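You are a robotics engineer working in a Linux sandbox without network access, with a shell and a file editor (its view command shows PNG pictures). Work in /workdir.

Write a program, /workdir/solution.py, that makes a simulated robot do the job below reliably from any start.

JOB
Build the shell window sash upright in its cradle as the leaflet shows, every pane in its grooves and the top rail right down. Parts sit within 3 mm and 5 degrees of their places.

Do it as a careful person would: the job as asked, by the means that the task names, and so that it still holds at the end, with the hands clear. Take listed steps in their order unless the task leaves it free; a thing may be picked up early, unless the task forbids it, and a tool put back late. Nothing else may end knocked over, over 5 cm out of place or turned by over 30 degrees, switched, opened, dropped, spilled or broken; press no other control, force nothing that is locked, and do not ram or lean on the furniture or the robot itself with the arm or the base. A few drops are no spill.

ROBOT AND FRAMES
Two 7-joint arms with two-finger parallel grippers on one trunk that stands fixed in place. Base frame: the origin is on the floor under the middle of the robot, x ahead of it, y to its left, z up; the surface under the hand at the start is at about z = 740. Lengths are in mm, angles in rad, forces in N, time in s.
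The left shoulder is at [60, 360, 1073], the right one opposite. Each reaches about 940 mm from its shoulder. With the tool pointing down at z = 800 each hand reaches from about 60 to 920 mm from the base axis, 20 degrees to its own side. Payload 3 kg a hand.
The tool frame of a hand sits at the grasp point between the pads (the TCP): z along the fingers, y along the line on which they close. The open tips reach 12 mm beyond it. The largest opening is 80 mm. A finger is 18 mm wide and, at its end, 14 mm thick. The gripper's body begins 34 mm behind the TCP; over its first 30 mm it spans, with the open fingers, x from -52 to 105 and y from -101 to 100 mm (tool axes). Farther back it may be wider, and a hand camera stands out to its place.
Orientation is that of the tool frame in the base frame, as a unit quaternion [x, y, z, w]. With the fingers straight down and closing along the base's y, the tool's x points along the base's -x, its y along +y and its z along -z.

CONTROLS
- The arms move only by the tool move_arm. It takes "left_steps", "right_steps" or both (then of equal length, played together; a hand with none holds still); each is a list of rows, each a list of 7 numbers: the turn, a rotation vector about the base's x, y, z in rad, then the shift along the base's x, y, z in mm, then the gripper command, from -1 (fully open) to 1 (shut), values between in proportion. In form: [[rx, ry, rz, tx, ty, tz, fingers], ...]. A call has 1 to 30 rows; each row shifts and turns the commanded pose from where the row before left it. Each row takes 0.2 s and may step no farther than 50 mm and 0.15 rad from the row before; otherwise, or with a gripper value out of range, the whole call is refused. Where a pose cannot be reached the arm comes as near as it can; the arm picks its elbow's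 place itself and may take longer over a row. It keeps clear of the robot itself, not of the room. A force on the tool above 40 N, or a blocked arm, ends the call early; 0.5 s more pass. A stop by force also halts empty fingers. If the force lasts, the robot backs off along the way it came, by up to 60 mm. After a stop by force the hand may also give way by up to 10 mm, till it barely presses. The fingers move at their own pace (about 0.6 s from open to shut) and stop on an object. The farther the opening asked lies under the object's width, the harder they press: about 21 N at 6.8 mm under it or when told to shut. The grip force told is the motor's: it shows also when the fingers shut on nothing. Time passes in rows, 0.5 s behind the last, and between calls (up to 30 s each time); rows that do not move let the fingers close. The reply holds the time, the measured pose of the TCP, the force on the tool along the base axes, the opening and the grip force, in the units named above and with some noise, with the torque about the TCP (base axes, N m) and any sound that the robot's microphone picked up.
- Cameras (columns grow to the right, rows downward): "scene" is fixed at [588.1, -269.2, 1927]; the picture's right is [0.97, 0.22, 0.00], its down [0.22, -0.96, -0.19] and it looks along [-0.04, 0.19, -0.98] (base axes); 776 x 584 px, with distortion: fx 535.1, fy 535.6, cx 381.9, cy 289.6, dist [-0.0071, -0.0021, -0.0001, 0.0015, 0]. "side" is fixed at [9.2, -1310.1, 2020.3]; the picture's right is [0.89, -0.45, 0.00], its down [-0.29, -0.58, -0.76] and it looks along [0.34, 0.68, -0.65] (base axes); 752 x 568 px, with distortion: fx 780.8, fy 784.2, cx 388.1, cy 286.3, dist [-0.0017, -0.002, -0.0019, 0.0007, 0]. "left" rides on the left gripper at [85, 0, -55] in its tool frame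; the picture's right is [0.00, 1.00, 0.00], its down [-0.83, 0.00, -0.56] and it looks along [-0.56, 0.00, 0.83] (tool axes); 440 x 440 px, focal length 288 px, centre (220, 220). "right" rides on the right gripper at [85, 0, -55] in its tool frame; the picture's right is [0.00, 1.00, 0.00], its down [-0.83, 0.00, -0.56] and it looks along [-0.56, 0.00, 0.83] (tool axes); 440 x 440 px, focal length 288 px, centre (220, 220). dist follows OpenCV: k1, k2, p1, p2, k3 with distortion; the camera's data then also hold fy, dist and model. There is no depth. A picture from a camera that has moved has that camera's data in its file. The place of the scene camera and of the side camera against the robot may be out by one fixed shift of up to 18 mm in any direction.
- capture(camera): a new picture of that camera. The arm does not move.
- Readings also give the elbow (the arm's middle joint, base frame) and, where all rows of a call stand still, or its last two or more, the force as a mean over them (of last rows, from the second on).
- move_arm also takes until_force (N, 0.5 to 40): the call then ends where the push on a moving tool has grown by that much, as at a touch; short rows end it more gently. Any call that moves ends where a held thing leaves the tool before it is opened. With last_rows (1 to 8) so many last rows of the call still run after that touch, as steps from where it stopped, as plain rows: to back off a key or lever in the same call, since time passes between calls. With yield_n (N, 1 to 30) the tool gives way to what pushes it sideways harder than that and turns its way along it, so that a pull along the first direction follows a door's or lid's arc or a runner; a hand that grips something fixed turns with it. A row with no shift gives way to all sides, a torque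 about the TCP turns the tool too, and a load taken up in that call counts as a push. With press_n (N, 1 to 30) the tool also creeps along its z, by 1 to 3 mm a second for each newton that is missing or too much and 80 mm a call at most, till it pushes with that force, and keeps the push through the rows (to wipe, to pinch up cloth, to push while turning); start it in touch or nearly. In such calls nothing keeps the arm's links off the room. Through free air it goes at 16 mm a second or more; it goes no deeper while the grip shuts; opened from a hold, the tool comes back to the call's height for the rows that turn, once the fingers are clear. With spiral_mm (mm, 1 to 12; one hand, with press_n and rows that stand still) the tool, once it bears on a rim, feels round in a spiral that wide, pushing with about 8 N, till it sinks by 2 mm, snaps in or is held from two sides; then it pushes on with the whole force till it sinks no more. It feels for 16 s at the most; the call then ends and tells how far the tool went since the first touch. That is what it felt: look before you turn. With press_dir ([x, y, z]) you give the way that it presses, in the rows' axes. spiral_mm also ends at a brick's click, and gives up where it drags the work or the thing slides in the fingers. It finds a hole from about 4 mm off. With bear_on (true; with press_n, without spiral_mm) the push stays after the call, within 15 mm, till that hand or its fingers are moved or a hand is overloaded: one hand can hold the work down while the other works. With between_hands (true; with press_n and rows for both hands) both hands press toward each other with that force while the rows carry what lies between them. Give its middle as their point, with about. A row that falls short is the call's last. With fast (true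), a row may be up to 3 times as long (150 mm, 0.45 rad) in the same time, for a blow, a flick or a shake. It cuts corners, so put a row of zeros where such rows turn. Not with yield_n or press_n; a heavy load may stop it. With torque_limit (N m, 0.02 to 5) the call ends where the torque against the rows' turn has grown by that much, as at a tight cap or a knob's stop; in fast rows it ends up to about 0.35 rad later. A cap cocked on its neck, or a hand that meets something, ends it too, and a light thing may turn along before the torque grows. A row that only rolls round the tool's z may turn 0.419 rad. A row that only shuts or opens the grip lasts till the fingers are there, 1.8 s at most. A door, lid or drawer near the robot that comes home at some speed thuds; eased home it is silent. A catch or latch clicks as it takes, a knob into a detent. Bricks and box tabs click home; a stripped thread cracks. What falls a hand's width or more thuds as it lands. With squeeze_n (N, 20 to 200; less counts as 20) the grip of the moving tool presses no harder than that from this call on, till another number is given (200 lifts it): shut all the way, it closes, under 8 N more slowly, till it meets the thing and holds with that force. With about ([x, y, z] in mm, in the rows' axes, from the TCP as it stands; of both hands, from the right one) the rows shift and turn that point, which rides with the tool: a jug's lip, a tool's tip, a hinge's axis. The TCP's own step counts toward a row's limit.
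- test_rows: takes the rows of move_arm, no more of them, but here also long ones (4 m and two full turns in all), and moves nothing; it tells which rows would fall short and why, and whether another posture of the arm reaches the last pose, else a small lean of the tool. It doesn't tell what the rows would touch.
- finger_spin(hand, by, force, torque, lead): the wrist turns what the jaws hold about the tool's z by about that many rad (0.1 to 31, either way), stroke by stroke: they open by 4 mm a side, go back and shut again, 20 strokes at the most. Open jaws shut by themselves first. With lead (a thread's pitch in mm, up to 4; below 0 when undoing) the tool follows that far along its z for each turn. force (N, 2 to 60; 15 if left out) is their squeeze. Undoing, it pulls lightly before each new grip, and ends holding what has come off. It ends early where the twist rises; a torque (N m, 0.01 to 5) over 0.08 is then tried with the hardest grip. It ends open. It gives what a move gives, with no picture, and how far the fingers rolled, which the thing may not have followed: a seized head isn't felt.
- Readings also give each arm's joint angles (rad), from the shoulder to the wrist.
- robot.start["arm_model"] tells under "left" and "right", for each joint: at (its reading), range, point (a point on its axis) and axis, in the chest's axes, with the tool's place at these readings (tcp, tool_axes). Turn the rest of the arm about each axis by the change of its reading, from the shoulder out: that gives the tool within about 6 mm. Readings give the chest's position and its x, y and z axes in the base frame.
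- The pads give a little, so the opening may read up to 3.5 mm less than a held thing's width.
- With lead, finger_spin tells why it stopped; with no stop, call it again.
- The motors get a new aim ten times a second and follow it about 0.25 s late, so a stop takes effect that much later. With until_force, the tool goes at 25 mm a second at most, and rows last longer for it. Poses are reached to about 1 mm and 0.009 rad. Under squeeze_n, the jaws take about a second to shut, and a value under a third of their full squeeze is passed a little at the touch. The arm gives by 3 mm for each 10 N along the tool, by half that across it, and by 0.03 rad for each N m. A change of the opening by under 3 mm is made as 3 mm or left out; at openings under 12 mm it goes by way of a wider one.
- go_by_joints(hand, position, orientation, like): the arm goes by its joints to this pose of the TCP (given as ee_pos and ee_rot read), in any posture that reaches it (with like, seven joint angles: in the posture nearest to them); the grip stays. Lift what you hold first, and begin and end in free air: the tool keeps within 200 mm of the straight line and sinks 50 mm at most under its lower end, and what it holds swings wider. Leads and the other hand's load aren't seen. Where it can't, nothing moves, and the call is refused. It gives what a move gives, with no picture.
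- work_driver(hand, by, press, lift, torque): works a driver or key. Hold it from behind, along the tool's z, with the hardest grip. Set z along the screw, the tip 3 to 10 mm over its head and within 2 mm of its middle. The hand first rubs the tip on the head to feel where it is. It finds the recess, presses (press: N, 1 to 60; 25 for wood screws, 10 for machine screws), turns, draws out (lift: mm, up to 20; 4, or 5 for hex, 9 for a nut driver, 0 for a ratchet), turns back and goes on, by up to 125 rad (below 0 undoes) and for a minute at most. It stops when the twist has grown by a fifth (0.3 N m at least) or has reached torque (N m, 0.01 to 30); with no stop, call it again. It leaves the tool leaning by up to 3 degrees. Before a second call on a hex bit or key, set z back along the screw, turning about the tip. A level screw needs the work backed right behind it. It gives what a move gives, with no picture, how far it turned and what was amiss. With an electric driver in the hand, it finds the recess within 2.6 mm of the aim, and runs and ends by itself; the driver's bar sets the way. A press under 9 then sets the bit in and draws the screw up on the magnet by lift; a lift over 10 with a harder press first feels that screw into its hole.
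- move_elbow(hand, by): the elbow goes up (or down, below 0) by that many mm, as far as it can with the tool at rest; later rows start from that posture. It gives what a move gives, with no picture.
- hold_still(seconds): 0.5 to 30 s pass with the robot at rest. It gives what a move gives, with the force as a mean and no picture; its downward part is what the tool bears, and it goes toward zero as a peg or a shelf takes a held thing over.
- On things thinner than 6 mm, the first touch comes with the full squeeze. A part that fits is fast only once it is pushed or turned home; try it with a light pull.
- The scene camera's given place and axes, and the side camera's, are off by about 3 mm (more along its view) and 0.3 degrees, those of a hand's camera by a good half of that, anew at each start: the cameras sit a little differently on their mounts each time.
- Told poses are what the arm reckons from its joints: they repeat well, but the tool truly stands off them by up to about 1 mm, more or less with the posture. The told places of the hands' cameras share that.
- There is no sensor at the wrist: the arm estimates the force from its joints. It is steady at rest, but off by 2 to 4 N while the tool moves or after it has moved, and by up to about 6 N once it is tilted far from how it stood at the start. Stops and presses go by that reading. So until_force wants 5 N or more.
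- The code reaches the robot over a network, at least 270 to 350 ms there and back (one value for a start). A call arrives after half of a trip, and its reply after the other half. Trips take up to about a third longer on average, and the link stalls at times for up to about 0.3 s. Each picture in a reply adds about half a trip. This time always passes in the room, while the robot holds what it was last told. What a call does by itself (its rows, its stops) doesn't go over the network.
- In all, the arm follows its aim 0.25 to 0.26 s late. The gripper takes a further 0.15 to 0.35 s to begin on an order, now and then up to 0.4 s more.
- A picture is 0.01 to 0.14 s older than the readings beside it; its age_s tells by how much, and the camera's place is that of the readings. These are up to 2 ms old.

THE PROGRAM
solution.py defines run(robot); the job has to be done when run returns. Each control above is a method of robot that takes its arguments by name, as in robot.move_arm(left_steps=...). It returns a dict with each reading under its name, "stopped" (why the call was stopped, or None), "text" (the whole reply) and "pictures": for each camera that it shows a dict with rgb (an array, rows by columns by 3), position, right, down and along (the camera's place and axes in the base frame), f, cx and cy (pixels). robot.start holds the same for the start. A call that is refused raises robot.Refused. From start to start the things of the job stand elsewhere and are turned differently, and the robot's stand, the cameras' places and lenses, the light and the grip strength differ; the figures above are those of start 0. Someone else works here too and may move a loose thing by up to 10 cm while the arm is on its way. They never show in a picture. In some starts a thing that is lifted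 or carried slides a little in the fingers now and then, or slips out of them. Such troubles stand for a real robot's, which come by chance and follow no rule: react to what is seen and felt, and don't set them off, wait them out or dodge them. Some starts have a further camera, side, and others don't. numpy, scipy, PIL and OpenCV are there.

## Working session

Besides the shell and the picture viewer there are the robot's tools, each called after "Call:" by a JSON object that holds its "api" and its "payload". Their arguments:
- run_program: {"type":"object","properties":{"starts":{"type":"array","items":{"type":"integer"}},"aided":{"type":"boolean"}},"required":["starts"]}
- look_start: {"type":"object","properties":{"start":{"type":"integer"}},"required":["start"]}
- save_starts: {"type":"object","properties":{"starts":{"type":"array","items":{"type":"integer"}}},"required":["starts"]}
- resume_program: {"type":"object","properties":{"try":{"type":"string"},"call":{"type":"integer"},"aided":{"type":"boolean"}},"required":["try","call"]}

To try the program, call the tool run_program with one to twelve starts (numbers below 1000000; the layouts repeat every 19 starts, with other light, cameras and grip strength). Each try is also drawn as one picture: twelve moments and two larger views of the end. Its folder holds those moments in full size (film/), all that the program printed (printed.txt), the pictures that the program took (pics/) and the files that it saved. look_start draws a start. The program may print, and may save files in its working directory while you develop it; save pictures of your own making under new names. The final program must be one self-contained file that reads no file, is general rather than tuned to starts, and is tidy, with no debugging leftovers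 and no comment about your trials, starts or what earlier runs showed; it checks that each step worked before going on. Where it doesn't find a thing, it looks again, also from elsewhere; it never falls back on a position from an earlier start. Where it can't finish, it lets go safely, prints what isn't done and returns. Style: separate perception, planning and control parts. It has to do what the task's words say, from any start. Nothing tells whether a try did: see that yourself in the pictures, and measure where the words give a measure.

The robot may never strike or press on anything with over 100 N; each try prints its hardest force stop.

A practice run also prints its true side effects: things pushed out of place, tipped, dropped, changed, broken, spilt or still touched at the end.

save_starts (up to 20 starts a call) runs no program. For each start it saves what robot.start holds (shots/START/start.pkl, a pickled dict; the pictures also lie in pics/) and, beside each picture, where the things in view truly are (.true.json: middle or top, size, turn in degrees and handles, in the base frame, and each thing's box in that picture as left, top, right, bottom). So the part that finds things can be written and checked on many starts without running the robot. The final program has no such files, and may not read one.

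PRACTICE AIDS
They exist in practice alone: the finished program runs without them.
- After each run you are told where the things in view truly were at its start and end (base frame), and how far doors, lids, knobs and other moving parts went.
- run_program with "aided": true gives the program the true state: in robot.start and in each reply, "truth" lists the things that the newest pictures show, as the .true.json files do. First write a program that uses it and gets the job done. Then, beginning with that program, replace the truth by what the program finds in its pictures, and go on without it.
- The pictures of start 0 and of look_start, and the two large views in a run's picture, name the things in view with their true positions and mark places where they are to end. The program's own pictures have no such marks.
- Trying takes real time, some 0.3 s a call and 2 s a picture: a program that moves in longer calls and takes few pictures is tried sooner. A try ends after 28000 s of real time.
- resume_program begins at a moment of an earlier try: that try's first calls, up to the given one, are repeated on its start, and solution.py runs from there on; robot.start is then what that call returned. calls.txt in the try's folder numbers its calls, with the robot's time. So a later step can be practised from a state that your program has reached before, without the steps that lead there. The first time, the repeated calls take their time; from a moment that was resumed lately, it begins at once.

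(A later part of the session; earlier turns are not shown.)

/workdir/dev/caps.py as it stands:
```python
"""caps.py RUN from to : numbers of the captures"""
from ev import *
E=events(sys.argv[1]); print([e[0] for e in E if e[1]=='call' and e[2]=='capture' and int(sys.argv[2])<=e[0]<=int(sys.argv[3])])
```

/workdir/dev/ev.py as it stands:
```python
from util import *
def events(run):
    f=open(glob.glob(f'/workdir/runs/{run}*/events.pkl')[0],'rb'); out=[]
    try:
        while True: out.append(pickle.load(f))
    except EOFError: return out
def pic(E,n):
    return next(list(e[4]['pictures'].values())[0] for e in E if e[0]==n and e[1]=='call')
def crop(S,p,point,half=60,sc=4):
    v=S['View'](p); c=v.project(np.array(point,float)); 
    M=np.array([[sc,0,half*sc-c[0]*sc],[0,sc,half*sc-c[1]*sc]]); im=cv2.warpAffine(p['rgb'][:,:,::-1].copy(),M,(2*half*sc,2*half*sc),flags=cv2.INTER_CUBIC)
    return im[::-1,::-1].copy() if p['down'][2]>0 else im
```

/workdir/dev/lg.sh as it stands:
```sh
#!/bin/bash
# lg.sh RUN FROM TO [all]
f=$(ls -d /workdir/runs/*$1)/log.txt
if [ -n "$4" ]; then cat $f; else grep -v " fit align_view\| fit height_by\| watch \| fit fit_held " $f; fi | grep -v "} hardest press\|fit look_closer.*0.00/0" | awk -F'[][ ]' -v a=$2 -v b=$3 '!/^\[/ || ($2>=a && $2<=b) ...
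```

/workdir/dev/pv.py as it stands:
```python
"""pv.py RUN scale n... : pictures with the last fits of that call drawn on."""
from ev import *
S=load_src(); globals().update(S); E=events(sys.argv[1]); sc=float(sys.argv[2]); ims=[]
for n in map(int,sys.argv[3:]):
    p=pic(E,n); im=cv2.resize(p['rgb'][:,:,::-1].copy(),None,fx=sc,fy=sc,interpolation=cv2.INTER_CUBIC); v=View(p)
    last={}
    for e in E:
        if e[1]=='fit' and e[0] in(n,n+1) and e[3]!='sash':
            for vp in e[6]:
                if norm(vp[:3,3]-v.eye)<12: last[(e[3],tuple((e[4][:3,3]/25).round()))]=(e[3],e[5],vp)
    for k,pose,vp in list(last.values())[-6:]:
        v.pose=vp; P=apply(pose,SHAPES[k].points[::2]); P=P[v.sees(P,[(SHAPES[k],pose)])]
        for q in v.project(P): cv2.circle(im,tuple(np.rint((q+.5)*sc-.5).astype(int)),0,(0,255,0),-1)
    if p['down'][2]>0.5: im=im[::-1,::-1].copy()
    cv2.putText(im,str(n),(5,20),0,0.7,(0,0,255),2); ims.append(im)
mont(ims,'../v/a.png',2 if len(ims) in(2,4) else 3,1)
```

Call:
{"api": "run_program", "payload": {"starts": [80,83,66,68,69,70,71,72,73,74]}}

```text
start 80: the program ran to its end; ended at 1060 s after 386 calls; force stops 0; side effects: none; picture: runs/024_start80/film.png
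truly, at the start (base frame, mm): sash rail middle [545.0, -10.0, 754.0], turned -91.0 degrees; sash rail middle [720.0, 2.0, 754.0], turned -96.0 degrees; sash stile middle [588.0, -369.0, 753.0], turned -90.0 degrees; sash mullion middle [658.0, -308.0, 748.0], turned -92.0 degrees; sash mullion middle [724.0, -360.0, 748.0], turned -81.0 degrees; sash mullion middle [801.0, -348.0, 748.0], turned 77.0 degrees; sash stile middle [370.0, -307.0, 753.0], turned 149.0 degrees; shell pane middle [535.0, 346.0, 779.0], turned -86.0 degrees; shell pane middle [541.0, 258.0, 779.0], turned -86.0 degrees; shell pane middle [591.0, 350.0, 779.0], turned -86.0 degrees; shell pane middle [597.0, 262.0, 779.0], turned -86.0 degrees; shell pane middle [647.0, 354.0, 779.0], turned -86.0 degrees; shell pane middle [653.0, 266.0, 779.0], turned -86.0 degrees; shell pane middle [703.0, 358.0, 779.0], turned -86.0 degrees; shell pane middle [709.0, 270.0, 779.0], turned -86.0 degrees; short bar middle [779.0, 90.0, 747.0], turned 88.0 degrees
truly, at the end (base frame, mm): sash rail middle [633.0, 0.0, 769.0], turned -90.0 degrees; sash rail middle [633.0, 0.0, 930.0], turned -90.0 degrees; sash stile middle [633.0, 157.0, 849.0], turned -18.0 degrees; sash mullion middle [633.0, 76.0, 849.0], turned 16.0 degrees; sash mullion middle [633.0, 0.0, 849.0], turned -29.0 degrees; sash mullion middle [633.0, -76.0, 850.0], turned -11.0 degrees; sash stile middle [633.0, -157.0, 849.0], turned -11.0 degrees; shell pane middle [633.0, 114.0, 812.0], turned -90.0 degrees; shell pane middle [633.0, 39.0, 812.0], turned -90.0 degrees; shell pane middle [633.0, -38.0, 812.0], turned -90.0 degrees; shell pane middle [632.0, -113.0, 885.0], turned -90.0 degrees; shell pane middle [633.0, -114.0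, 812.0], turned -90.0 degrees; shell pane middle [634.0, 114.0, 885.0], turned -90.0 degrees; shell pane middle [634.0, 38.0, 885.0], turned -90.0 degrees; shell pane middle [632.0, -38.0, 885.0], turned -90.0 degrees; short bar middle [634.0, 38.0, 849.0], turned 90.0 degrees
the bar slipped out of the left hand
a bar was not where it had been
the pane slipped out of the left hand
The sash is built.

start 83: the program ran to its end; ended at 1115 s after 406 calls; force stops 0; side effects: none; picture: runs/024_start83/film.png
truly, at the start (base frame, mm): sash rail middle [568.0, -96.0, 754.0], turned -87.0 degrees; sash rail middle [706.0, -90.0, 754.0], turned -87.0 degrees; sash stile middle [523.0, -434.0, 753.0], turned 103.0 degrees; sash mullion middle [709.0, -442.0, 748.0], turned -89.0 degrees; sash mullion middle [382.0, -314.0, 748.0], turned 90.0 degrees; sash mullion middle [818.0, -442.0, 748.0], turned -50.0 degrees; sash stile middle [607.0, -404.0, 753.0], turned 97.0 degrees; shell pane middle [558.0, 353.0, 779.0], turned -120.0 degrees; shell pane middle [515.0, 277.0, 779.0], turned -120.0 degrees; shell pane middle [607.0, 326.0, 779.0], turned -120.0 degrees; shell pane middle [563.0, 249.0, 779.0], turned -120.0 degrees; shell pane middle [655.0, 298.0, 779.0], turned -120.0 degrees; shell pane middle [612.0, 221.0, 779.0], turned -120.0 degrees; shell pane middle [704.0, 270.0, 779.0], turned -120.0 degrees; shell pane middle [660.0, 194.0, 779.0], turned -120.0 degrees; short bar middle [858.0, 157.0, 747.0], turned -78.0 degrees
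truly, at the end (base frame, mm): sash rail middle [633.0, -101.0, 769.0], turned -90.0 degrees; sash rail middle [633.0, -101.0, 930.0], turned -90.0 degrees; sash stile middle [633.0, 57.0, 849.0], turned -144.0 degrees; sash mullion middle [633.0, -24.0, 849.0], turned -132.0 degrees; sash mullion middle [633.0, -100.0, 849.0], turned 41.0 degrees; sash mullion middle [633.0, -176.0, 849.0], turned -126.0 degrees; sash stile middle [633.0, -258.0, 849.0], turned 23.0 degrees; shell pane middle [633.0, -62.0, 812.0], turned 90.0 degrees; shell pane middle [632.0, 14.0, 812.0], turned 90.0 degrees; shell pane middle [633.0, 14.0, 885.0], turned 90.0 degrees; shell pane middle [633.0, -138.0, 812.0], turned 90.0 degrees; shell pane middle [633.0, -62.0, 885.0], turned 90.0 degrees; shell pane middle [633.0, -215.0, 812.0], turned -90.0 degrees; shell pane middle [632.0, -215.0, 885.0], turned -90.0 degrees; shell pane middle [632.0, -139.0, 885.0], turned 90.0 degrees; short bar middle [633.0, -214.0, 849.0], turned -90.0 degrees
The sash is built.

start 66: the program ran to its end; ended at 1031 s after 371 calls; force stops 0; side effects: none; picture: runs/024_start66/film.png
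truly, at the start (base frame, mm): sash rail middle [424.0, 19.0, 754.0], turned -101.0 degrees; sash rail middle [701.0, 26.0, 754.0], turned -94.0 degrees; sash stile middle [423.0, -298.0, 753.0], turned 125.0 degrees; sash mullion middle [677.0, -262.0, 748.0], turned -95.0 degrees; sash mullion middle [733.0, -277.0, 748.0], turned 87.0 degrees; sash mullion middle [826.0, -280.0, 748.0], turned 61.0 degrees; sash stile middle [601.0, -331.0, 753.0], turned -92.0 degrees; shell pane middle [489.0, 477.0, 779.0], turned -101.0 degrees; shell pane middle [473.0, 390.0, 779.0], turned -101.0 degrees; shell pane middle [544.0, 467.0, 779.0], turned -101.0 degrees; shell pane middle [528.0, 380.0, 779.0], turned -101.0 degrees; shell pane middle [599.0, 456.0, 779.0], turned -101.0 degrees; shell pane middle [583.0, 370.0, 779.0], turned -101.0 degrees; shell pane middle [654.0, 446.0, 779.0], turned -101.0 degrees; shell pane middle [638.0, 359.0, 779.0], turned -101.0 degrees; short bar middle [824.0, 150.0, 747.0], turned -168.0 degrees
truly, at the end (base frame, mm): sash rail middle [633.0, 50.0, 769.0], turned -90.0 degrees; sash rail middle [633.0, 50.0, 930.0], turned -90.0 degrees; sash stile middle [633.0, -107.0, 850.0], turned 93.0 degrees; sash mullion middle [633.0, -26.0, 849.0], turned 70.0 degrees; sash mullion middle [633.0, 126.0, 850.0], turned 131.0 degrees; sash mullion middle [633.0, 50.0, 849.0], turned 95.0 degrees; sash stile middle [633.0, 207.0, 849.0], turned 46.0 degrees; shell pane middle [633.0, 89.0, 812.0], turned 90.0 degrees; shell pane middle [633.0, 164.0, 812.0], turned -90.0 degrees; shell pane middle [633.0, -64.0, 812.0], turned 90.0 degrees; shell pane middle [633.0, 12.0, 812.0], turned 90.0 degrees; shell pane middle [632.0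, 89.0, 885.0], turned 90.0 degrees; shell pane middle [633.0, 165.0, 885.0], turned 90.0 degrees; shell pane middle [633.0, -63.0, 885.0], turned 90.0 degrees; shell pane middle [632.0, 12.0, 885.0], turned 90.0 degrees; short bar middle [633.0, 164.0, 849.0], turned 90.0 degrees
The sash is built.

start 68: the program ran to its end; ended at 1255 s after 469 calls; force stops 0; side effects: none; picture: runs/024_start68/film.png
truly, at the start (base frame, mm): sash rail middle [499.0, -13.0, 754.0], turned -86.0 degrees; sash rail middle [678.0, -63.0, 754.0], turned -98.0 degrees; sash stile middle [509.0, -390.0, 753.0], turned -94.0 degrees; sash mullion middle [613.0, -390.0, 748.0], turned -90.0 degrees; sash mullion middle [765.0, -476.0, 748.0], turned -58.0 degrees; sash mullion middle [365.0, -293.0, 748.0], turned -107.0 degrees; sash stile middle [568.0, -354.0, 753.0], turned -86.0 degrees; shell pane middle [526.0, 342.0, 779.0], turned -93.0 degrees; shell pane middle [520.0, 254.0, 779.0], turned -93.0 degrees; shell pane middle [582.0, 339.0, 779.0], turned -93.0 degrees; shell pane middle [576.0, 251.0, 779.0], turned -93.0 degrees; shell pane middle [638.0, 335.0, 779.0], turned -93.0 degrees; shell pane middle [632.0, 248.0, 779.0], turned -93.0 degrees; shell pane middle [693.0, 332.0, 779.0], turned -93.0 degrees; shell pane middle [688.0, 244.0, 779.0], turned -93.0 degrees; short bar middle [780.0, 165.0, 747.0], turned -109.0 degrees
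truly, at the end (base frame, mm): sash rail middle [583.0, -51.0, 930.0], turned -90.0 degrees; sash rail middle [583.0, -51.0, 769.0], turned -90.0 degrees; sash stile middle [583.0, 106.0, 849.0], turned 89.0 degrees; sash mullion middle [583.0, -126.0, 849.0], turned -60.0 degrees; sash mullion middle [583.0, -50.0, 849.0], turned 20.0 degrees; sash mullion middle [583.0, 26.0, 849.0], turned -103.0 degrees; sash stile middle [583.0, -208.0, 849.0], turned 70.0 degrees; shell pane middle [583.0, -13.0, 812.0], turned -90.0 degrees; shell pane middle [583.0, 63.0, 812.0], turned -90.0 degrees; shell pane middle [583.0, -165.0, 812.0], turned -90.0 degrees; shell pane middle [583.0, -89.0, 812.0], turned -90.0 degrees; shell pane middle [582.0, -13.0, 885.0], turned -90.0 degrees; shell pane middle [582.0, 63.0, 885.0], turned -90.0 degrees; shell pane middle [583.0, -165.0, 885.0], turned 180.0 degrees; shell pane middle [583.0, -89.0, 885.0], turned -90.0 degrees; short bar middle [583.0, -13.0, 849.0], turned -90.0 degrees
the pane slipped out of the left hand
The sash is built.

start 69: the program ran to its end; ended at 1241 s after 474 calls; force stops 1, the hardest at 40 N; side effects: none; picture: runs/024_start69/film.png
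truly, at the start (base frame, mm): sash rail middle [509.0, 93.0, 754.0], turned -90.0 degrees; sash rail middle [710.0, 62.0, 754.0], turned -84.0 degrees; sash stile middle [488.0, -324.0, 753.0], turned -106.0 degrees; sash mullion middle [667.0, -305.0, 748.0], turned -93.0 degrees; sash mullion middle [725.0, -364.0, 748.0], turned 84.0 degrees; sash mullion middle [783.0, -290.0, 748.0], turned -90.0 degrees; sash stile middle [589.0, -334.0, 753.0], turned -88.0 degrees; shell pane middle [644.0, 413.0, 779.0], turned -63.0 degrees; shell pane middle [684.0, 334.0, 779.0], turned -63.0 degrees; shell pane middle [693.0, 438.0, 779.0], turned -63.0 degrees; shell pane middle [734.0, 360.0, 779.0], turned -63.0 degrees; shell pane middle [743.0, 464.0, 779.0], turned -63.0 degrees; shell pane middle [784.0, 386.0, 779.0], turned -63.0 degrees; shell pane middle [793.0, 490.0, 779.0], turned -63.0 degrees; shell pane middle [833.0, 412.0, 779.0], turned -63.0 degrees; short bar middle [822.0, 182.0, 747.0], turned -59.0 degrees
truly, at the end (base frame, mm): sash rail middle [633.0, 50.0, 769.0], turned -90.0 degrees; sash rail middle [633.0, 50.0, 930.0], turned -90.0 degrees; sash stile middle [633.0, 207.0, 849.0], turned 106.0 degrees; sash mullion middle [633.0, 50.0, 849.0], turned -156.0 degrees; sash mullion middle [633.0, 126.0, 849.0], turned 24.0 degrees; sash mullion middle [633.0, -26.0, 849.0], turned -9.0 degrees; sash stile middle [633.0, -106.0, 849.0], turned 43.0 degrees; shell pane middle [633.0, 165.0, 812.0], turned -90.0 degrees; shell pane middle [633.0, 88.0, 812.0], turned -90.0 degrees; shell pane middle [633.0, 12.0, 812.0], turned -90.0 degrees; shell pane middle [634.0, -64.0, 885.0], turned -90.0 degrees; shell pane middle [633.0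, -63.0, 812.0], turned -90.0 degrees; shell pane middle [633.0, 164.0, 885.0], turned -90.0 degrees; shell pane middle [634.0, 88.0, 885.0], turned -90.0 degrees; shell pane middle [632.0, 12.0, 885.0], turned -90.0 degrees; short bar middle [633.0, 88.0, 849.0], turned -90.0 degrees
the stile slipped out of the left hand
the pane slipped out of the left hand
the bar slipped out of the left hand
the pane slipped out of the left hand
a pane was not where it had been
the pane slipped out of the left hand
The sash is built.

start 70: the program ran to its end; ended at 1001 s after 373 calls; force stops 0; side effects: none; picture: runs/024_start70/film.png
truly, at the start (base frame, mm): sash rail middle [516.0, 67.0, 754.0], turned -92.0 degrees; sash rail middle [678.0, 66.0, 754.0], turned -95.0 degrees; sash stile middle [553.0, -345.0, 753.0], turned 117.0 degrees; sash mullion middle [358.0, -340.0, 748.0], turned 51.0 degrees; sash mullion middle [658.0, -296.0, 748.0], turned -79.0 degrees; sash mullion middle [734.0, -239.0, 748.0], turned -83.0 degrees; sash stile middle [852.0, -297.0, 753.0], turned -47.0 degrees; shell pane middle [476.0, 435.0, 779.0], turned -66.0 degrees; shell pane middle [511.0, 355.0, 779.0], turned -66.0 degrees; shell pane middle [527.0, 458.0, 779.0], turned -66.0 degrees; shell pane middle [563.0, 378.0, 779.0], turned -66.0 degrees; shell pane middle [578.0, 481.0, 779.0], turned -66.0 degrees; shell pane middle [614.0, 400.0, 779.0], turned -66.0 degrees; shell pane middle [629.0, 503.0, 779.0], turned -66.0 degrees; shell pane middle [665.0, 423.0, 779.0], turned -66.0 degrees; short bar middle [759.0, 294.0, 747.0], turned -69.0 degrees
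truly, at the end (base frame, mm): sash rail middle [583.0, 50.0, 930.0], turned -90.0 degrees; sash rail middle [583.0, 50.0, 769.0], turned -90.0 degrees; sash stile middle [583.0, 207.0, 849.0], turned -23.0 degrees; sash mullion middle [583.0, 126.0, 849.0], turned -129.0 degrees; sash mullion middle [583.0, 50.0, 849.0], turned -67.0 degrees; sash mullion middle [583.0, -26.0, 849.0], turned 4.0 degrees; sash stile middle [583.0, -107.0, 849.0], turned -92.0 degrees; shell pane middle [583.0, 165.0, 812.0], turned -90.0 degrees; shell pane middle [583.0, 88.0, 812.0], turned -90.0 degrees; shell pane middle [583.0, 13.0, 812.0], turned -90.0 degrees; shell pane middle [582.0, -64.0, 812.0], turned -90.0 degrees; shell pane middle [583.0, 164.0, 885.0], turned -90.0 degrees; shell pane middle [582.0, 88.0, 885.0], turned -90.0 degrees; shell pane middle [584.0, 12.0, 885.0], turned -90.0 degrees; shell pane middle [583.0, -64.0, 885.0], turned -90.0 degrees; short bar middle [583.0, 12.0, 849.0], turned -90.0 degrees
the stile slipped out of the right hand
the stile slipped out of the right hand
the bar slipped out of the left hand
the rail slipped out of the right hand
The sash is built.

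start 71: the program ran to its end; ended at 1090 s after 393 calls; force stops 0; side effects: none; picture: runs/024_start71/film.png
truly, at the start (base frame, mm): sash rail middle [557.0, -63.0, 754.0], turned -95.0 degrees; sash rail middle [738.0, -83.0, 754.0], turned -91.0 degrees; sash stile middle [725.0, -436.0, 753.0], turned 87.0 degrees; sash mullion middle [867.0, -369.0, 748.0], turned 80.0 degrees; sash mullion middle [360.0, -237.0, 748.0], turned -90.0 degrees; sash mullion middle [800.0, -343.0, 748.0], turned -85.0 degrees; sash stile middle [534.0, -499.0, 753.0], turned 119.0 degrees; shell pane middle [556.0, 395.0, 779.0], turned -116.0 degrees; shell pane middle [517.0, 316.0, 779.0], turned -116.0 degrees; shell pane middle [607.0, 370.0, 779.0], turned -116.0 degrees; shell pane middle [567.0, 291.0, 779.0], turned -116.0 degrees; shell pane middle [657.0, 345.0, 779.0], turned -116.0 degrees; shell pane middle [618.0, 266.0, 779.0], turned -116.0 degrees; shell pane middle [707.0, 320.0, 779.0], turned -116.0 degrees; shell pane middle [668.0, 242.0, 779.0], turned -116.0 degrees; short bar middle [866.0, 264.0, 747.0], turned -140.0 degrees
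truly, at the end (base frame, mm): sash rail middle [633.0, -50.0, 930.0], turned -90.0 degrees; sash rail middle [633.0, -50.0, 769.0], turned -90.0 degrees; sash stile middle [633.0, -207.0, 849.0], turned -122.0 degrees; sash mullion middle [633.0, -126.0, 849.0], turned 179.0 degrees; sash mullion middle [633.0, 26.0, 849.0], turned -172.0 degrees; sash mullion middle [633.0, -50.0, 849.0], turned 172.0 degrees; sash stile middle [633.0, 107.0, 849.0], turned 18.0 degrees; shell pane middle [633.0, -12.0, 812.0], turned 90.0 degrees; shell pane middle [633.0, 64.0, 812.0], turned 90.0 degrees; shell pane middle [633.0, -164.0, 812.0], turned -90.0 degrees; shell pane middle [633.0, -88.0, 812.0], turned 90.0 degrees; shell pane middle [632.0, -12.0, 885.0], turned 90.0 degrees; shell pane middle [632.0, 64.0, 885.0], turned 90.0 degrees; shell pane middle [632.0, -164.0, 885.0], turned -90.0 degrees; shell pane middle [633.0, -88.0, 885.0], turned 90.0 degrees; short bar middle [632.0, -164.0, 849.0], turned -90.0 degrees
a bar was not where it had been
The sash is built.

start 72: the program ran to its end; ended at 984 s after 362 calls; force stops 0; side effects: none; picture: runs/024_start72/film.png
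truly, at the start (base frame, mm): sash rail middle [490.0, 89.0, 754.0], turned 110.0 degrees; sash rail middle [724.0, 41.0, 754.0], turned -89.0 degrees; sash stile middle [578.0, -394.0, 753.0], turned 71.0 degrees; sash mullion middle [394.0, -258.0, 748.0], turned 104.0 degrees; sash mullion middle [689.0, -429.0, 748.0], turned -105.0 degrees; sash mullion middle [910.0, -358.0, 748.0], turned -36.0 degrees; sash stile middle [643.0, -245.0, 753.0], turned 170.0 degrees; shell pane middle [508.0, 433.0, 779.0], turned -94.0 degrees; shell pane middle [501.0, 345.0, 779.0], turned -94.0 degrees; shell pane middle [564.0, 429.0, 779.0], turned -94.0 degrees; shell pane middle [557.0, 341.0, 779.0], turned -94.0 degrees; shell pane middle [619.0, 425.0, 779.0], turned -94.0 degrees; shell pane middle [613.0, 337.0, 779.0], turned -94.0 degrees; shell pane middle [675.0, 421.0, 779.0], turned -94.0 degrees; shell pane middle [669.0, 333.0, 779.0], turned -94.0 degrees; short bar middle [826.0, 227.0, 747.0], turned -37.0 degrees
truly, at the end (base frame, mm): sash rail middle [633.0, 0.0, 930.0], turned 90.0 degrees; sash rail middle [633.0, 0.0, 769.0], turned -90.0 degrees; sash stile middle [633.0, 157.0, 849.0], turned 111.0 degrees; sash mullion middle [633.0, 76.0, 849.0], turned -151.0 degrees; sash mullion middle [633.0, 0.0, 849.0], turned 166.0 degrees; sash mullion middle [633.0, -76.0, 849.0], turned -4.0 degrees; sash stile middle [633.0, -157.0, 850.0], turned 87.0 degrees; shell pane middle [634.0, 38.0, 812.0], turned -90.0 degrees; shell pane middle [634.0, 114.0, 812.0], turned -91.0 degrees; shell pane middle [633.0, -115.0, 812.0], turned -90.0 degrees; shell pane middle [633.0, -38.0, 812.0], turned -90.0 degrees; shell pane middle [633.0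, 38.0, 885.0], turned -90.0 degrees; shell pane middle [633.0, 114.0, 885.0], turned -90.0 degrees; shell pane middle [632.0, -114.0, 885.0], turned -90.0 degrees; shell pane middle [633.0, -38.0, 885.0], turned -90.0 degrees; short bar middle [633.0, -38.0, 849.0], turned -90.0 degrees
a rail was not where it had been
The sash is built.

start 73: the program ran to its end; ended at 1001 s after 362 calls; force stops 1, the hardest at 40 N; side effects: none; picture: runs/024_start73/film.png
truly, at the start (base frame, mm): sash rail middle [500.0, -131.0, 754.0], turned -68.0 degrees; sash rail middle [700.0, -127.0, 754.0], turned -89.0 degrees; sash stile middle [497.0, -509.0, 753.0], turned -55.0 degrees; sash mullion middle [676.0, -485.0, 748.0], turned -87.0 degrees; sash mullion middle [723.0, -440.0, 748.0], turned -90.0 degrees; sash mullion middle [793.0, -420.0, 748.0], turned -94.0 degrees; sash stile middle [616.0, -467.0, 753.0], turned -87.0 degrees; shell pane middle [559.0, 318.0, 779.0], turned -121.0 degrees; shell pane middle [513.0, 243.0, 779.0], turned -121.0 degrees; shell pane middle [607.0, 289.0, 779.0], turned -121.0 degrees; shell pane middle [561.0, 214.0, 779.0], turned -121.0 degrees; shell pane middle [655.0, 260.0, 779.0], turned -121.0 degrees; shell pane middle [609.0, 185.0, 779.0], turned -121.0 degrees; shell pane middle [703.0, 231.0, 779.0], turned -121.0 degrees; shell pane middle [657.0, 156.0, 779.0], turned -121.0 degrees; short bar middle [833.0, 252.0, 747.0], turned -115.0 degrees
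truly, at the end (base frame, mm): sash rail middle [633.0, -100.0, 769.0], turned -90.0 degrees; sash rail middle [633.0, -100.0, 930.0], turned -90.0 degrees; sash stile middle [633.0, 57.0, 849.0], turned -89.0 degrees; sash mullion middle [633.0, -100.0, 849.0], turned 23.0 degrees; sash mullion middle [633.0, -176.0, 849.0], turned -77.0 degrees; sash mullion middle [633.0, -24.0, 849.0], turned 155.0 degrees; sash stile middle [633.0, -257.0, 849.0], turned 53.0 degrees; shell pane middle [633.0, -62.0, 812.0], turned 90.0 degrees; shell pane middle [633.0, 15.0, 812.0], turned 90.0 degrees; shell pane middle [633.0, 14.0, 885.0], turned 90.0 degrees; shell pane middle [633.0, -137.0, 812.0], turned 90.0 degrees; shell pane middle [632.0, -62.0, 885.0], turned 90.0 degrees; shell pane middle [633.0, -214.0, 812.0], turned -90.0 degrees; shell pane middle [633.0, -214.0, 885.0], turned -90.0 degrees; shell pane middle [633.0, -138.0, 885.0], turned -90.0 degrees; short bar middle [633.0, -62.0, 849.0], turned 90.0 degrees
a bar was not where it had been
The sash is built.

start 74: the program ran to its end; ended at 962 s after 344 calls; force stops 0; side effects: none; picture: runs/024_start74/film.png
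truly, at the start (base frame, mm): sash rail middle [564.0, 3.0, 754.0], turned -88.0 degrees; sash rail middle [738.0, -71.0, 754.0], turned -87.0 degrees; sash stile middle [534.0, -362.0, 753.0], turned -90.0 degrees; sash mullion middle [688.0, -361.0, 748.0], turned -83.0 degrees; sash mullion middle [926.0, -334.0, 748.0], turned 47.0 degrees; sash mullion middle [605.0, -379.0, 748.0], turned -98.0 degrees; sash stile middle [393.0, -260.0, 753.0], turned 49.0 degrees; shell pane middle [545.0, 347.0, 779.0], turned -92.0 degrees; shell pane middle [542.0, 259.0, 779.0], turned -92.0 degrees; shell pane middle [601.0, 345.0, 779.0], turned -92.0 degrees; shell pane middle [598.0, 257.0, 779.0], turned -92.0 degrees; shell pane middle [657.0, 343.0, 779.0], turned -92.0 degrees; shell pane middle [654.0, 255.0, 779.0], turned -92.0 degrees; shell pane middle [713.0, 341.0, 779.0], turned -92.0 degrees; shell pane middle [710.0, 253.0, 779.0], turned -92.0 degrees; short bar middle [471.0, 170.0, 747.0], turned -130.0 degrees
truly, at the end (base frame, mm): sash rail middle [633.0, 0.0, 930.0], turned -90.0 degrees; sash rail middle [633.0, 0.0, 769.0], turned -90.0 degrees; sash stile middle [633.0, -157.0, 849.0], turned -132.0 degrees; sash mullion middle [633.0, -76.0, 849.0], turned 169.0 degrees; sash mullion middle [633.0, 76.0, 849.0], turned 114.0 degrees; sash mullion middle [633.0, 0.0, 849.0], turned -67.0 degrees; sash stile middle [633.0, 158.0, 849.0], turned 110.0 degrees; shell pane middle [633.0, 38.0, 812.0], turned -90.0 degrees; shell pane middle [633.0, 115.0, 812.0], turned -90.0 degrees; shell pane middle [633.0, -114.0, 812.0], turned -90.0 degrees; shell pane middle [633.0, -38.0, 812.0], turned -90.0 degrees; shell pane middle [634.0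, 38.0, 885.0], turned -90.0 degrees; shell pane middle [632.0, 114.0, 885.0], turned -90.0 degrees; shell pane middle [634.0, -114.0, 885.0], turned -90.0 degrees; shell pane middle [634.0, -38.0, 885.0], turned -90.0 degrees; short bar middle [633.0, 39.0, 849.0], turned -90.0 degrees
The sash is built.
```

```bash
cd /workdir/dev; for s in 69 73; do echo "--- $s"; n=$(grep -n -i 'stopped' ../runs/024_start$s/log.txt | grep -v 'as much as was asked' | head -1 | cut -d: -f1); grep -i 'stopped' ../runs/024_start$s/log.txt | grep -v 'as much as was asked' | cut -c1-300; [ -n "$n" ] && sed -n "$((n-14)),$((n+14))p" ../runs/024_start$s/log.txt | cut -c1-200; done; echo; grep -E '==|PRINT|PRESS' ../runs/024_start68/log.txt | tail -14 | cut -c1-150
```

```text
--- 69
[100 t268] move_arm {} stopped in row 4 (left hand): the held thing left the tool; the commanded pose is now the measured one
[218 t595] move_arm {} stopped in row 4 (left hand): the held thing left the tool; the commanded pose is now the measured one
[273 t737] move_arm {} heard: thud|stopped in row 17 (left hand): the held thing left the tool; the commanded pose is now the measured one
[356 t950] move_arm {} stopped in row 4 (left hand): the held thing left the tool; the commanded pose is now the measured one
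[406 t1072] move_arm {'until_force': 7} stopped in row 6 (left hand): the force on the tool passed its limit at 40 N (the readings are from after the 
[416 t1094] move_arm {} heard: thud|stopped in row 18 (left hand): the held thing left the tool; the commanded pose is now the measured one
[85 t228]  fit align_view sash v1 0.00/0.00/0.00/0 [0. 0. 0.] [0. 0. 0.] 
[85 t228]  fit fit_held stile v1 0.97/0.97/0.72/160 [0.1 0.2 0.2] [-0.3  0.  -0. ] 
[85 t228]  fit fit_held stile v1 0.97/0.97/0.72/160 [0.1 0.2 0.2] [-0.3  0.  -0. ] 
[85 t228]  fit fit_held stile v1 0.97/0.97/0.72/160 [ 0.1 -0.  -0. ] [-0.  0. -0.] 
[86 t231]  feel 12 [ 0.3 -0.4  1.8] [ 0.1 -0.3  0.2] F [2.2, -0.5, 3.6]
[89 t235]  fit align_view sash v1 0.95/0.93/0.71/351 [-1.  -1.2 -0.8] [ 0.1 -0.  -0.1] 
[89 t235]  fit height_by_edges stile v1 0.91/0.86/0.67/150 [ 0.  -0.   0.4] [-0.  0. -0.] 
[89 t235]  height stile 1 0.4
[89 t235] == stile 2 left from [ 589.6 -333.8  753. ] tilt 48 cost 3.6 lift 0.0 open 52 cpu 43 wall 696
[93 t251] REFUSED go_by_joints it found no way there; nothing moved
[94 t253] move_elbow {'hand': 'right', 'by': 300} right hand out of reach, approached as far as the arm can: row 1
[96 t258]  fit find_again stile v1 1.00/0.98/0.82/441 [-1.9 -1.4  0.2] [-0. -0. -0.] 
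[98 t263]  feel 9 [0.  0.1 0.3] [-0.2 -0.1  0.1] F [-0.6, 0.1, 1.7]
[99 t264]  fingers 25.9 37.1
[100 t268] move_arm {} stopped in row 4 (left hand): the held thing left the tool; the commanded pose is now the measured one
[100 t268] PRINT the stile slipped out of the left hand
[103 t276]  fit check_rack sash v1 0.00/0.00/0.00/0 [0. 0. 0.] [0. 0. 0.] 
[103 t276] stock rack[740. 412. 740.] mullion[ 668. -304.  748.] mullion[ 727. -363.  748.] mullion[ 785. -289.  748.] bar[410. -41. 747.] rail[495.  50. 754.] bar[423.  51. 747.] bar[388. 156. 747.] 
[103 t276] == stile 2 left from [ 578.5 -327.7  753. ] tilt 45 cost 2.0 lift 0.0 open 52 cpu 47 wall 781
[107 t293]  fit find_again stile v1 1.00/0.98/0.82/455 [-2.6 -0.9  0.1] [ 0.  -0.  -0.1] 
[109 t298]  feel 9 [ 0.1 -0.1  0.5] [ 0.1 -0.2 -0. ] F [0.0, 0.0, 1.3]
[110 t299]  fingers 25.9 37.0
[114 t317]  fit align_view sash v1 0.98/0.86/0.65/316 [ 0.1 -0.2  0.5] [ 0. -0. -0.] 
[114 t317]  watch (array([ 331. , -105.5,  950.1]), np.float64(0.0))
[115 t317]  fit align_view sash v1 0.00/0.00/0.00/0 [0. 0. 0.] [0. 0. 0.] 
[115 t317]  fit fit_held stile v1 0.92/0.94/0.59/156 [ 0.4  0.8 -0.1] [ 0.1 -0.   0. ] 
[115 t317]  fit fit_held stile v1 0.92/0.94/0.58/155 [ 0.4  0.8 -0.1] [ 0.1 -0.   0. ] 
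[115 t317]  fit fit_held stile v1 0.92/0.94/0.58/155 [ 0.4 -0.  -0. ] [0. 0. 0.] 
[116 t320]  feel 12 [-0.7 -0.3  2. ] [0.2 0.2 0. ] F [-2.8, 0.2, 6.6]
--- 73
[62 t165] move_arm {'until_force': 9} stopped in row 7 (right hand): the force on the tool passed its limit at 40 N (the readings are from after the
[41 t116]  fit find_again bar v1 0.99/0.97/0.81/193 [-0.4  0.6 -0.1] [ 0. -0.  0.] 
[43 t120]  feel 9 [-0.   0.2 -0.1] [-0.1 -0.1  0.1] F [0.6, -0.6, -0.1]
[44 t123]  fingers 19.6 30.9
[46 t129]  feel 8 [ 0.5 -0.1  0.7] [ 0.2 -0.1 -0.2] F [0.6, 0.1, 0.8]
[48 t132] == drag bar to [ 847.8 -397.5  747. ] right from [ 887.8 -397.5  747. ] tilt 15 cost 0.0 lift 0.0 open 30 cpu 44 wall 420
[50 t140]  fit find_again bar v1 0.99/0.97/0.73/268 [-0.4  0.3 -0.2] [-0.  -0.   0.2] 
[51 t142]  fingers 0.0 21.4
[53 t146] move_arm {'until_force': 7} stopped in row 6 (right hand): the force on the tool changed by as much as was asked; the commanded pose now l
[53 t146]  feel 7 [0.1 0.  2.9] [-0.   0.   0.1] F [2.1, -1.3, -0.9]
[54 t147]  feel 7 [ 0.5 -0.1  2.8] [-0.  -0.1  0. ] F [2.0, -1.1, 2.2]
[58 t153]  fit check_rack sash v1 0.00/0.00/0.00/0 [0. 0. 0.] [0. 0. 0.] 
[58 t153] stock rack[609. 237. 740.] stile[ 616. -468.  753.] stile[ 497. -510.  753.] mullion[ 723. -441.  748.] mullion[ 793. -421.  748.] mullion[ 676. -486.  748.] bar[818. 140. 747.] bar[833. 253
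[58 t153] == stile 1 right from [ 496.7 -510.1  753. ] tilt 45 cost 1.3 lift 0.0 open 52 cpu 46 wall 458
[60 t160]  fit find_again stile v1 0.99/0.98/0.84/471 [-0.5 -0.  -0.1] [ 0.  -0.   0.2] 
[62 t165] move_arm {'until_force': 9} stopped in row 7 (right hand): the force on the tool passed its limit at 40 N (the readings are from after the
[62 t165]  feel 9 [-1.2 -0.7 -1.4] [-0.3 -0.1 -0.2] F [-0.3, -0.7, -0.1]
[63 t166]  fingers 25.9 31.2
[66 t177]  fit align_view sash v1 0.93/0.97/0.63/320 [0.2 1.9 0.3] [ 0. -0. -0.] 
[66 t177]  watch (array([332.1,  53.8, 950.5]), np.float64(-0.0))
[67 t177]  fit align_view sash v1 0.00/0.00/0.00/0 [0. 0. 0.] [0. 0. 0.] 
[67 t177]  fit fit_held stile v1 0.97/0.97/0.77/157 [ 0.3 -1.5 -0.1] [0.4 0.  0. ] 
[67 t177]  fit fit_held stile v1 0.97/0.97/0.77/156 [ 0.3 -1.5 -0.1] [ 0.4  0.  -0. ] 
[67 t177]  fit fit_held stile v1 0.97/0.97/0.77/156 [ 0.2 -0.  -0. ] [ 0.  0. -0.] 
[68 t181]  feel 12 [0.  0.2 1.8] [-0.1 -0.1 -0.1] F [0.6, 1.3, 2.4]
[71 t184]  fit align_view sash v1 0.93/0.98/0.63/430 [-0.4  2.   0.6] [-0. -0. -0.] 
[71 t184]  fit height_by_edges stile v1 0.92/0.72/0.71/150 [0.  0.1 0.4] [-0.1  0.  -0. ] 
[71 t184]  height stile 1 0.5
[71 t184] == aside stile to [ 528.1 -416.2  753. ] right from [ 616.1 -468.2  753. ] tilt 0 cost 0.4 lift 0.0 open 52 cpu 50 wall 551
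[73 t192]  fit find_again stile v1 0.99/0.98/0.83/448 [-0.5  0.4 -0. ] [ 0. -0.  0.] 

[288 t786] == upper pane 1 left from [632.5 245.6 779. ] tilt 0 cost 0.0 lift 0.0 open 26 cpu 80 wall 2367
[303 t829] == upper pane 2 left from [636.1 334.6 779. ] tilt 0 cost 0.0 lift 0.0 open 26 cpu 82 wall 2523
[317 t865] == upper pane 3 left from [686.8 242.6 779. ] tilt 0 cost 0.0 lift 0.0 open 26 cpu 84 wall 2660
[331 t900] == upper pane 4 left from [689.7 331.4 779. ] tilt 0 cost 0.0 lift 0.0 open 26 cpu 86 wall 2806
[338 t920] PRINT the pane slipped out of the left hand
[364 t987] == drag pane to [713.4 129.1 740. ] left from [649.   86.5 750.3] tilt 35 cost 0.0 lift 0.0 open 30 cpu 107 wall 2993
[377 t1027] == drag pane to [743.4 159.1 740. ] left from [696.8 115.4 740.4] tilt 15 cost 0.0 lift 0.0 open 30 cpu 118 wall 3077
[387 t1056] == drag pane to [803.4 369.1 740. ] left from [744.3 156.  740.1] tilt 15 cost 0.0 lift 0.0 open 30 cpu 126 wall 3140
[397 t1084] == drag pane to [683.4 489.1 740. ] left from [805.4 364.1 740.1] tilt 0 cost 0.0 lift 0.0 open 30 cpu 129 wall 3201
[407 t1106] == drag pane to [413.4 489.1 740. ] left from [685.9 486.4 740.1] tilt 0 cost 0.0 lift 0.0 open 30 cpu 132 wall 3249
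[418 t1132] == drag pane to [400.  556.2 740. ] left from [416.9 488.4 740.1] tilt 0 cost 0.0 lift 0.0 open 30 cpu 135 wall 3307
[428 t1151] == upper pane 4 left from [402.2 554.8 740.1] tilt 90 cost 3.2 lift 0.0 open 26 cpu 136 wall 3344
[441 t1183] == top rail right from [338.8  53.8 754. ] tilt 0 cost 0.0 lift 0.0 open 52 cpu 138 wall 3510
[469 t1254] PRINT The sash is built.
```

View /workdir/runs/024_start68/film.png

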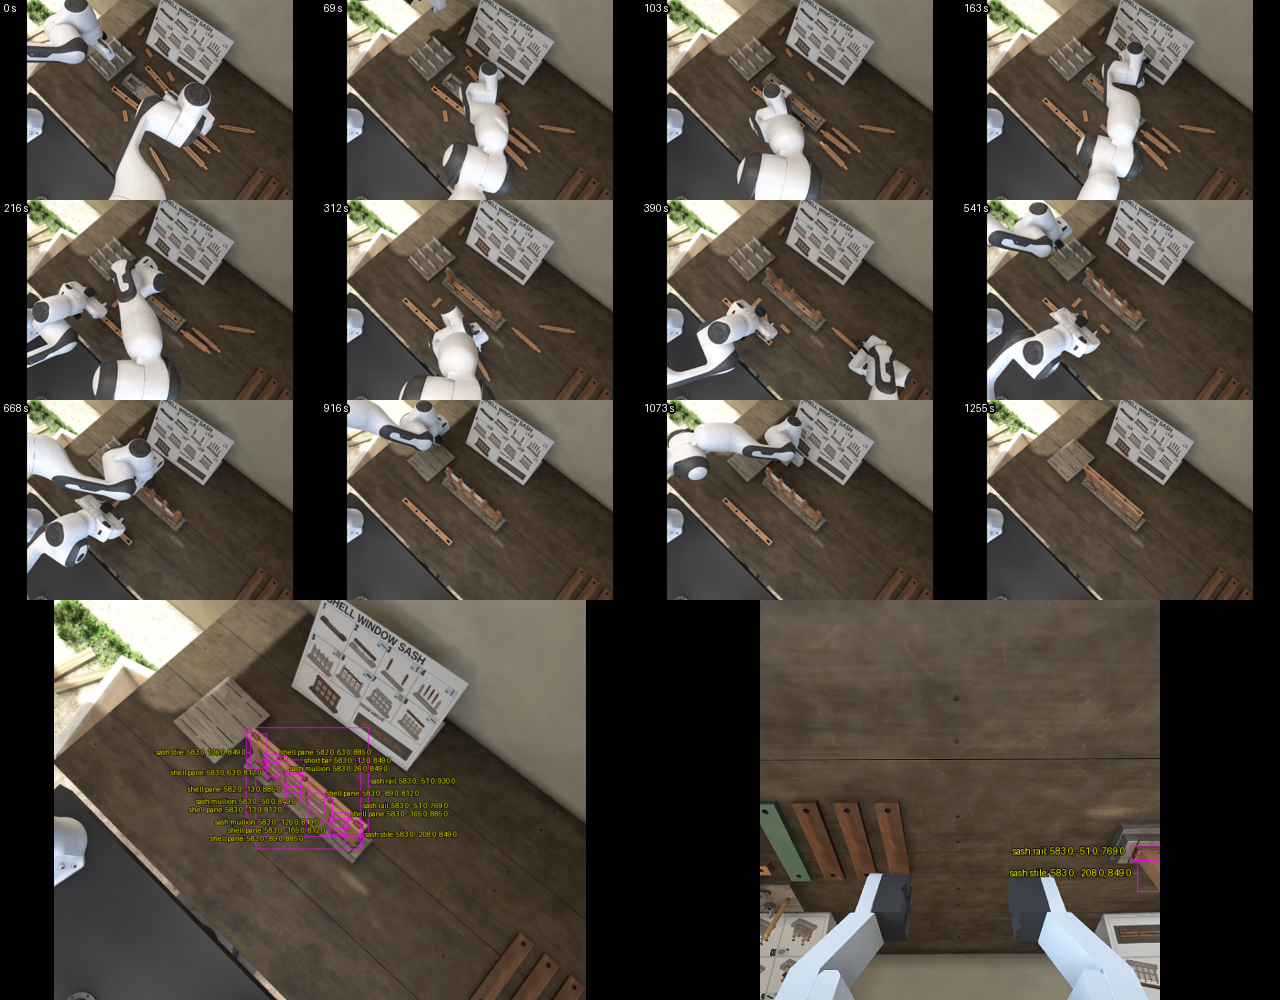

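```bash
cd /workdir/dev; W=230 ./lg.sh 024_start69 398 412; echo; W=200 ./lg.sh 024_start69 354 372; python caps.py 024_start68 436 469; grep -h 'PRESS' ../runs/024*/log.txt | awk '{print $4,$5}' | sort | uniq -c; grep -h 'height top rail' ../runs/024*/log.txt | tr '\n' ';'
```

```text
[401 t1062]  fit check_rack sash v1 0.96/0.97/0.61/109 [ 0.  -0.6  0. ] [0. 0. 0.] 
[401 t1062] stock rack[736. 409. 740.] rail[492.  50. 754.] missing []
[401 t1062] == drag pane to [400.  656.9 740. ] left from [407.7 588.9 740.1] tilt 0 cost 0.0 lift 0.0 open 30 cpu 120 wall 3138
[403 t1066]  fit find_again pane v1 0.99/0.99/0.89/180 [ 0.9 -0.4  0.7] [ 0.  -0.  -0.3] 
[403 t1066]  fit find_again sash v1 0.62/0.95/0.56/177 [ 2.3 -0.7 -0.2] [-0.   0.  -0.4] 
[404 t1068]  fingers 0.0 28.5
[406 t1072] move_arm {'until_force': 7} stopped in row 6 (left hand): the force on the tool passed its limit at 40 N (the readings are from after the 
[406 t1072]  feel 7 [-0.5  0.4  2.5] [ 0.1  0.1 -0. ] F [-0.3, -0.3, 0.8]
[407 t1073] move_arm {'until_force': 7} stopped in row 1 (left hand): the force on the tool changed by as much as was asked; the commanded pose now li
[407 t1073]  feel 7 [-0.8  0.4  2.4] [ 0.1  0.1 -0. ] F [-2.2, -3.4, 2.7]
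[411 t1080]  fit check_rack sash v1 0.99/0.97/0.64/73 [ 0.1 -0.2  0. ] [0.  0.  0.1] 
[411 t1080] stock rack[736. 409. 740.] rail[492.  50. 754.] missing []
[411 t1080] == upper pane 4 left from [402.5 654.6 740.1] tilt 90 cost 13.7 lift 0.0 open 26 cpu 121 wall 3176

[354 t944]  fingers 1.4 37.1
[356 t950] move_arm {} stopped in row 4 (left hand): the held thing left the tool; the commanded pose is now the measured one
[356 t950] PRINT the pane slipped out of the left hand
[358 t953]  fit check_rack sash v1 1.00/0.99/0.81/253 [ 1.1  0.8 -1.1] [ 0.   0.1 -0.1] 
[358 t953] stock rack[738. 412. 740.] rail[493.  50. 754.] missing ['pane']
[360 t961]  fit fit_in_slot pane v1 0.44/0.69/0.13/94 [-1.1  2.1 -0.9] [-3.2 -1.7  0. ] 
[360 t961]  fit fit_in_slot pane v1 0.42/0.56/0.18/93 [ 2.  -4.  -0.3] [ 3.4  1.8 -0. ] 
[360 t961]  fit fit_in_slot pane v1 0.42/0.55/0.22/74 [ 1.7 -3.6 -3.8] [5.3 2.7 0. ] 
[360 t961]  fit fit_in_slot pane v1 0.52/0.58/0.33/62 [ 1.3 -2.7 -4.6] [5.1 2.5 0. ] 
[360 t961]  fit fit_in_slot pane v1 0.97/0.95/0.78/64 [-0.1 -0.  -3.3] [ 6.8  3.4 -0. ] 
[360 t961]  fit fit_in_slot pane v1 0.96/0.93/0.77/71 [-0.1  0.2  0.9] [ 0.2  0.1 -0. ] 
[360 t961]  fit fit_in_slot pane v1 0.93/0.93/0.76/71 [-0.3  0.3 -3.3] [-6.4 -3.4  0. ] 
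[360 t961]  fit fit_in_slot pane v1 0.65/0.95/0.51/66 [-0.7  1.1 -6.1] [-10.4  -5.3   0. ] 
[360 t961]  fit fit_in_slot pane v1 0.47/0.47/0.19/86 [-0.3  0.5 -0.8] [-2.2 -1.1  0. ] 
[360 t961]  fit fit_in_slot pane v1 0.39/0.50/0.15/89 [ 0.7 -1.5 -2.7] [-4.8 -2.4  0. ] 
[360 t961]  fit fit_in_slot pane v1 0.42/0.47/0.15/90 [ 1.1 -2.3 -5.2] [ 2.3  1.1 -0. ] 
[360 t961] == upper pane 3 left from [831.4 410.4 779.9] tilt 0 cost 5.2 lift 0.0 open 26 cpu 99 wall 2885
[362 t965]  fit find_again sash v1 0.86/0.99/0.67/229 [ 4.3  2.3 -0.2] [-0.1  0.2  0. ] 
[362 t965]  fit find_again sash v1 0.97/0.99/0.77/204 [-1.8 -0.9 -0.3] [-0.1  0.2 -0. ] 
[362 t965]  fit find_again sash v1 0.66/0.99/0.48/243 [-6.  -2.8  0. ] [ 0. -0.  0.] 
[364 t969]  feel 9 [ 0.3  0.1 -0.3] [-0.1  0.   0.1] F [-1.1, -1.8, 1.7]
[365 t971]  fingers 0.6 36.5
[370 t987]  feel 12 [-0.2 -0.1  1.1] [ 0.2 -0.1  0.1] F [-1.5, -0.8, 2.9]
[436, 437, 441, 445, 451, 452, 456, 457, 461, 462, 466]
[369 t1020]  height top rail 0.3;[466 t1243]  height top rail 0.3;[472 t1230]  height top rail 0.2;[371 t990]  height top rail 0.2;[391 t1078]  height top rail 0.1;[360 t972]  height top rail 0.2;[360 t990]  height top rail 0.3;[341 t949]  height top rail 0.2;[383 t1047]  height top rail 0.2;[404 t1105]  height top rail -0.1;
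```

```bash
cd /workdir/dev; W=210 ./lg.sh 024_start68 428 469 all | grep -v align_view; python pv.py 024_start68 2 437 466; for f in ../runs/02[34]*/log.txt; do awk '/== /{name=$4" "$5" "$6; n=0} / feel 12/{n++; if(n==2) print name}' $f; done | sed 's/ [0-9]$//; s/ [0-9] .*//; s/ left//; s/ right//' | sort | uniq -c
```

```text
[428 t1151]  fit check_rack sash v1 0.96/0.89/0.63/137 [ 0.2 -0.3 -0. ] [-0.   0.1  0.1] 
[428 t1151] stock rack[603. 292. 740.] rail[339.  54. 754.] missing []
[428 t1151] == upper pane 4 left from [402.2 554.8 740.1] tilt 90 cost 3.2 lift 0.0 open 26 cpu 136 wall 3344
[431 t1160]  feel 9 [-0.1  0.6 -1.2] [-0.2  0.1 -0.1] F [3.2, 2.7, -0.1]
[432 t1161]  fingers 1.5 31.1
[436 t1173]  watch (array([ 228.1, -215.5, 1190.3]), np.float64(8.0))
[437 t1173]  fit fit_held pane v1 0.79/0.70/0.63/52 [-0.3 -3.9 -2.4] [0. 0. 0.] 
[437 t1173]  fit fit_held pane v1 0.80/0.70/0.63/51 [-0.  -4.6 -2.9] [-0.4  0.  -0. ] 
[437 t1173]  fit fit_held pane v1 0.79/0.70/0.63/52 [-0. -0. -0.] [-0.  0. -0.] 
[437 t1173]  fit fit_held pane v1 0.51/0.53/0.39/53 [-0.1 -1.  -2.5] [ 1.3  0.  -0. ] 
[437 t1173]  fit fit_held pane v1 0.50/0.55/0.37/56 [-0.  -5.4 -1.9] [-0.5 -0.  -0. ] 
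[437 t1173]  fit fit_held pane v1 0.38/0.54/0.22/58 [-0.2 -0.2 -2.9] [ 0.4  0.  -0. ] 
[437 t1173]  fit fit_held pane v1 0.38/0.31/0.26/58 [ 0.2 -4.   1.9] [0.4 0.  0. ] 
[437 t1173]  fit fit_held pane v1 0.46/0.55/0.22/59 [ 0.1 -0.8  0.9] [-0.9 -0.   0. ] 
[437 t1173]  fit fit_held pane v1 0.28/0.29/0.15/57 [-0.1 -0.9 -2.4] [-0.6  0.   0. ] 
[438 t1180]  feel 12 [-0.   0.1 -0.4] [-0.3 -0.1  0.2] F [1.7, 0.5, 0.9]
[441 t1183]  height upper pane 4 0.0
[441 t1183] == top rail right from [338.8  53.8 754. ] tilt 0 cost 0.0 lift 0.0 open 52 cpu 138 wall 3510
[445 t1201]  fit find_again rail v1 1.00/0.97/0.86/547 [0.3 0.5 0.1] [0.  0.  0.1] 
[447 t1206]  feel 9 [ 0.5 -0.1 -0.1] [-0.  -0.   0.3] F [-1.7, 1.2, 2.9]
[448 t1207]  fingers 26.0 31.2
[451 t1217]  watch (array([ 271. ,  -49.4, 1032.1]), np.float64(0.0))
[452 t1217]  fit fit_held rail v1 0.99/0.96/0.68/159 [ 0.5 -0.6 -0.4] [-0.1 -0.  -0. ] 
[452 t1217]  fit fit_held rail v1 0.99/0.96/0.68/159 [ 0.5 -0.7 -0.4] [-0.1 -0.  -0. ] 
[452 t1217]  fit fit_held rail v1 0.98/0.96/0.67/161 [ 0.3  0.1 -0.1] [ 0. -0.  0.] 
[453 t1222] move_arm {'until_force': 12} stopped in row 11 (right hand): the force on the tool changed by as much as was asked; the commanded pose now 
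[453 t1222]  feel 12 [ 0.6  0.8 20.5] [-0.5 -0.   0.2] F [-0.8, 3.3, 0.7]
[456 t1225]  watch (array([ 270.6,  -48.6, 1032.3]), np.float64(0.0))
[457 t1225]  fit fit_held rail v1 0.99/0.96/0.64/162 [0.  0.2 0.2] [-2.5 -0.   0. ] 
[457 t1225]  fit fit_held rail v1 0.99/0.96/0.65/161 [0.  0.2 0.2] [-2.5 -0.  -0. ] 
[457 t1225]  fit fit_held rail v1 0.99/0.96/0.65/161 [ 0.  0. -0.] [-0. -0.  0.] 
[458 t1230] move_arm {'until_force': 12} stopped in row 12 (right hand): the force on the tool changed by as much as was asked; the commanded pose now 
[458 t1230]  feel 12 [-0.6  0.4 20.2] [ 0.1 -0.2 -0. ] F [-0.4, 0.3, -1.1]
[461 t1234]  watch (array([ 303.6,   65.8, 1069.5]), np.float64(-22.0))
[462 t1234]  fit fit_held rail v1 0.93/0.95/0.59/308 [ 0.   0.5 -0.3] [-3.  -0.  -0.1] 
[462 t1234]  fit fit_held rail v1 0.93/0.95/0.58/311 [ 0.   0.6 -0.3] [-3.  -0.  -0.1] 
[462 t1234]  fit fit_held rail v1 0.93/0.95/0.58/313 [ 0.1  0.1 -0. ] [-0.  -0.  -0.1] 
[463 t1240]  feel 12 [ 0.8 -0.9  2. ] [-0.1 -0.  -0. ] F [-0.5, 1.2, 2.8]
[466 t1243]  fit height_by_edges rail v1 0.91/0.89/0.58/477 [ 0.  -0.   0.1] [-0.  -0.  -0.1] 
[466 t1243]  height top rail 0.3
[469 t1254] PRINT The sash is built.
[469 t1254] end wall 3698
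      6 short bar
      1 top rail
```

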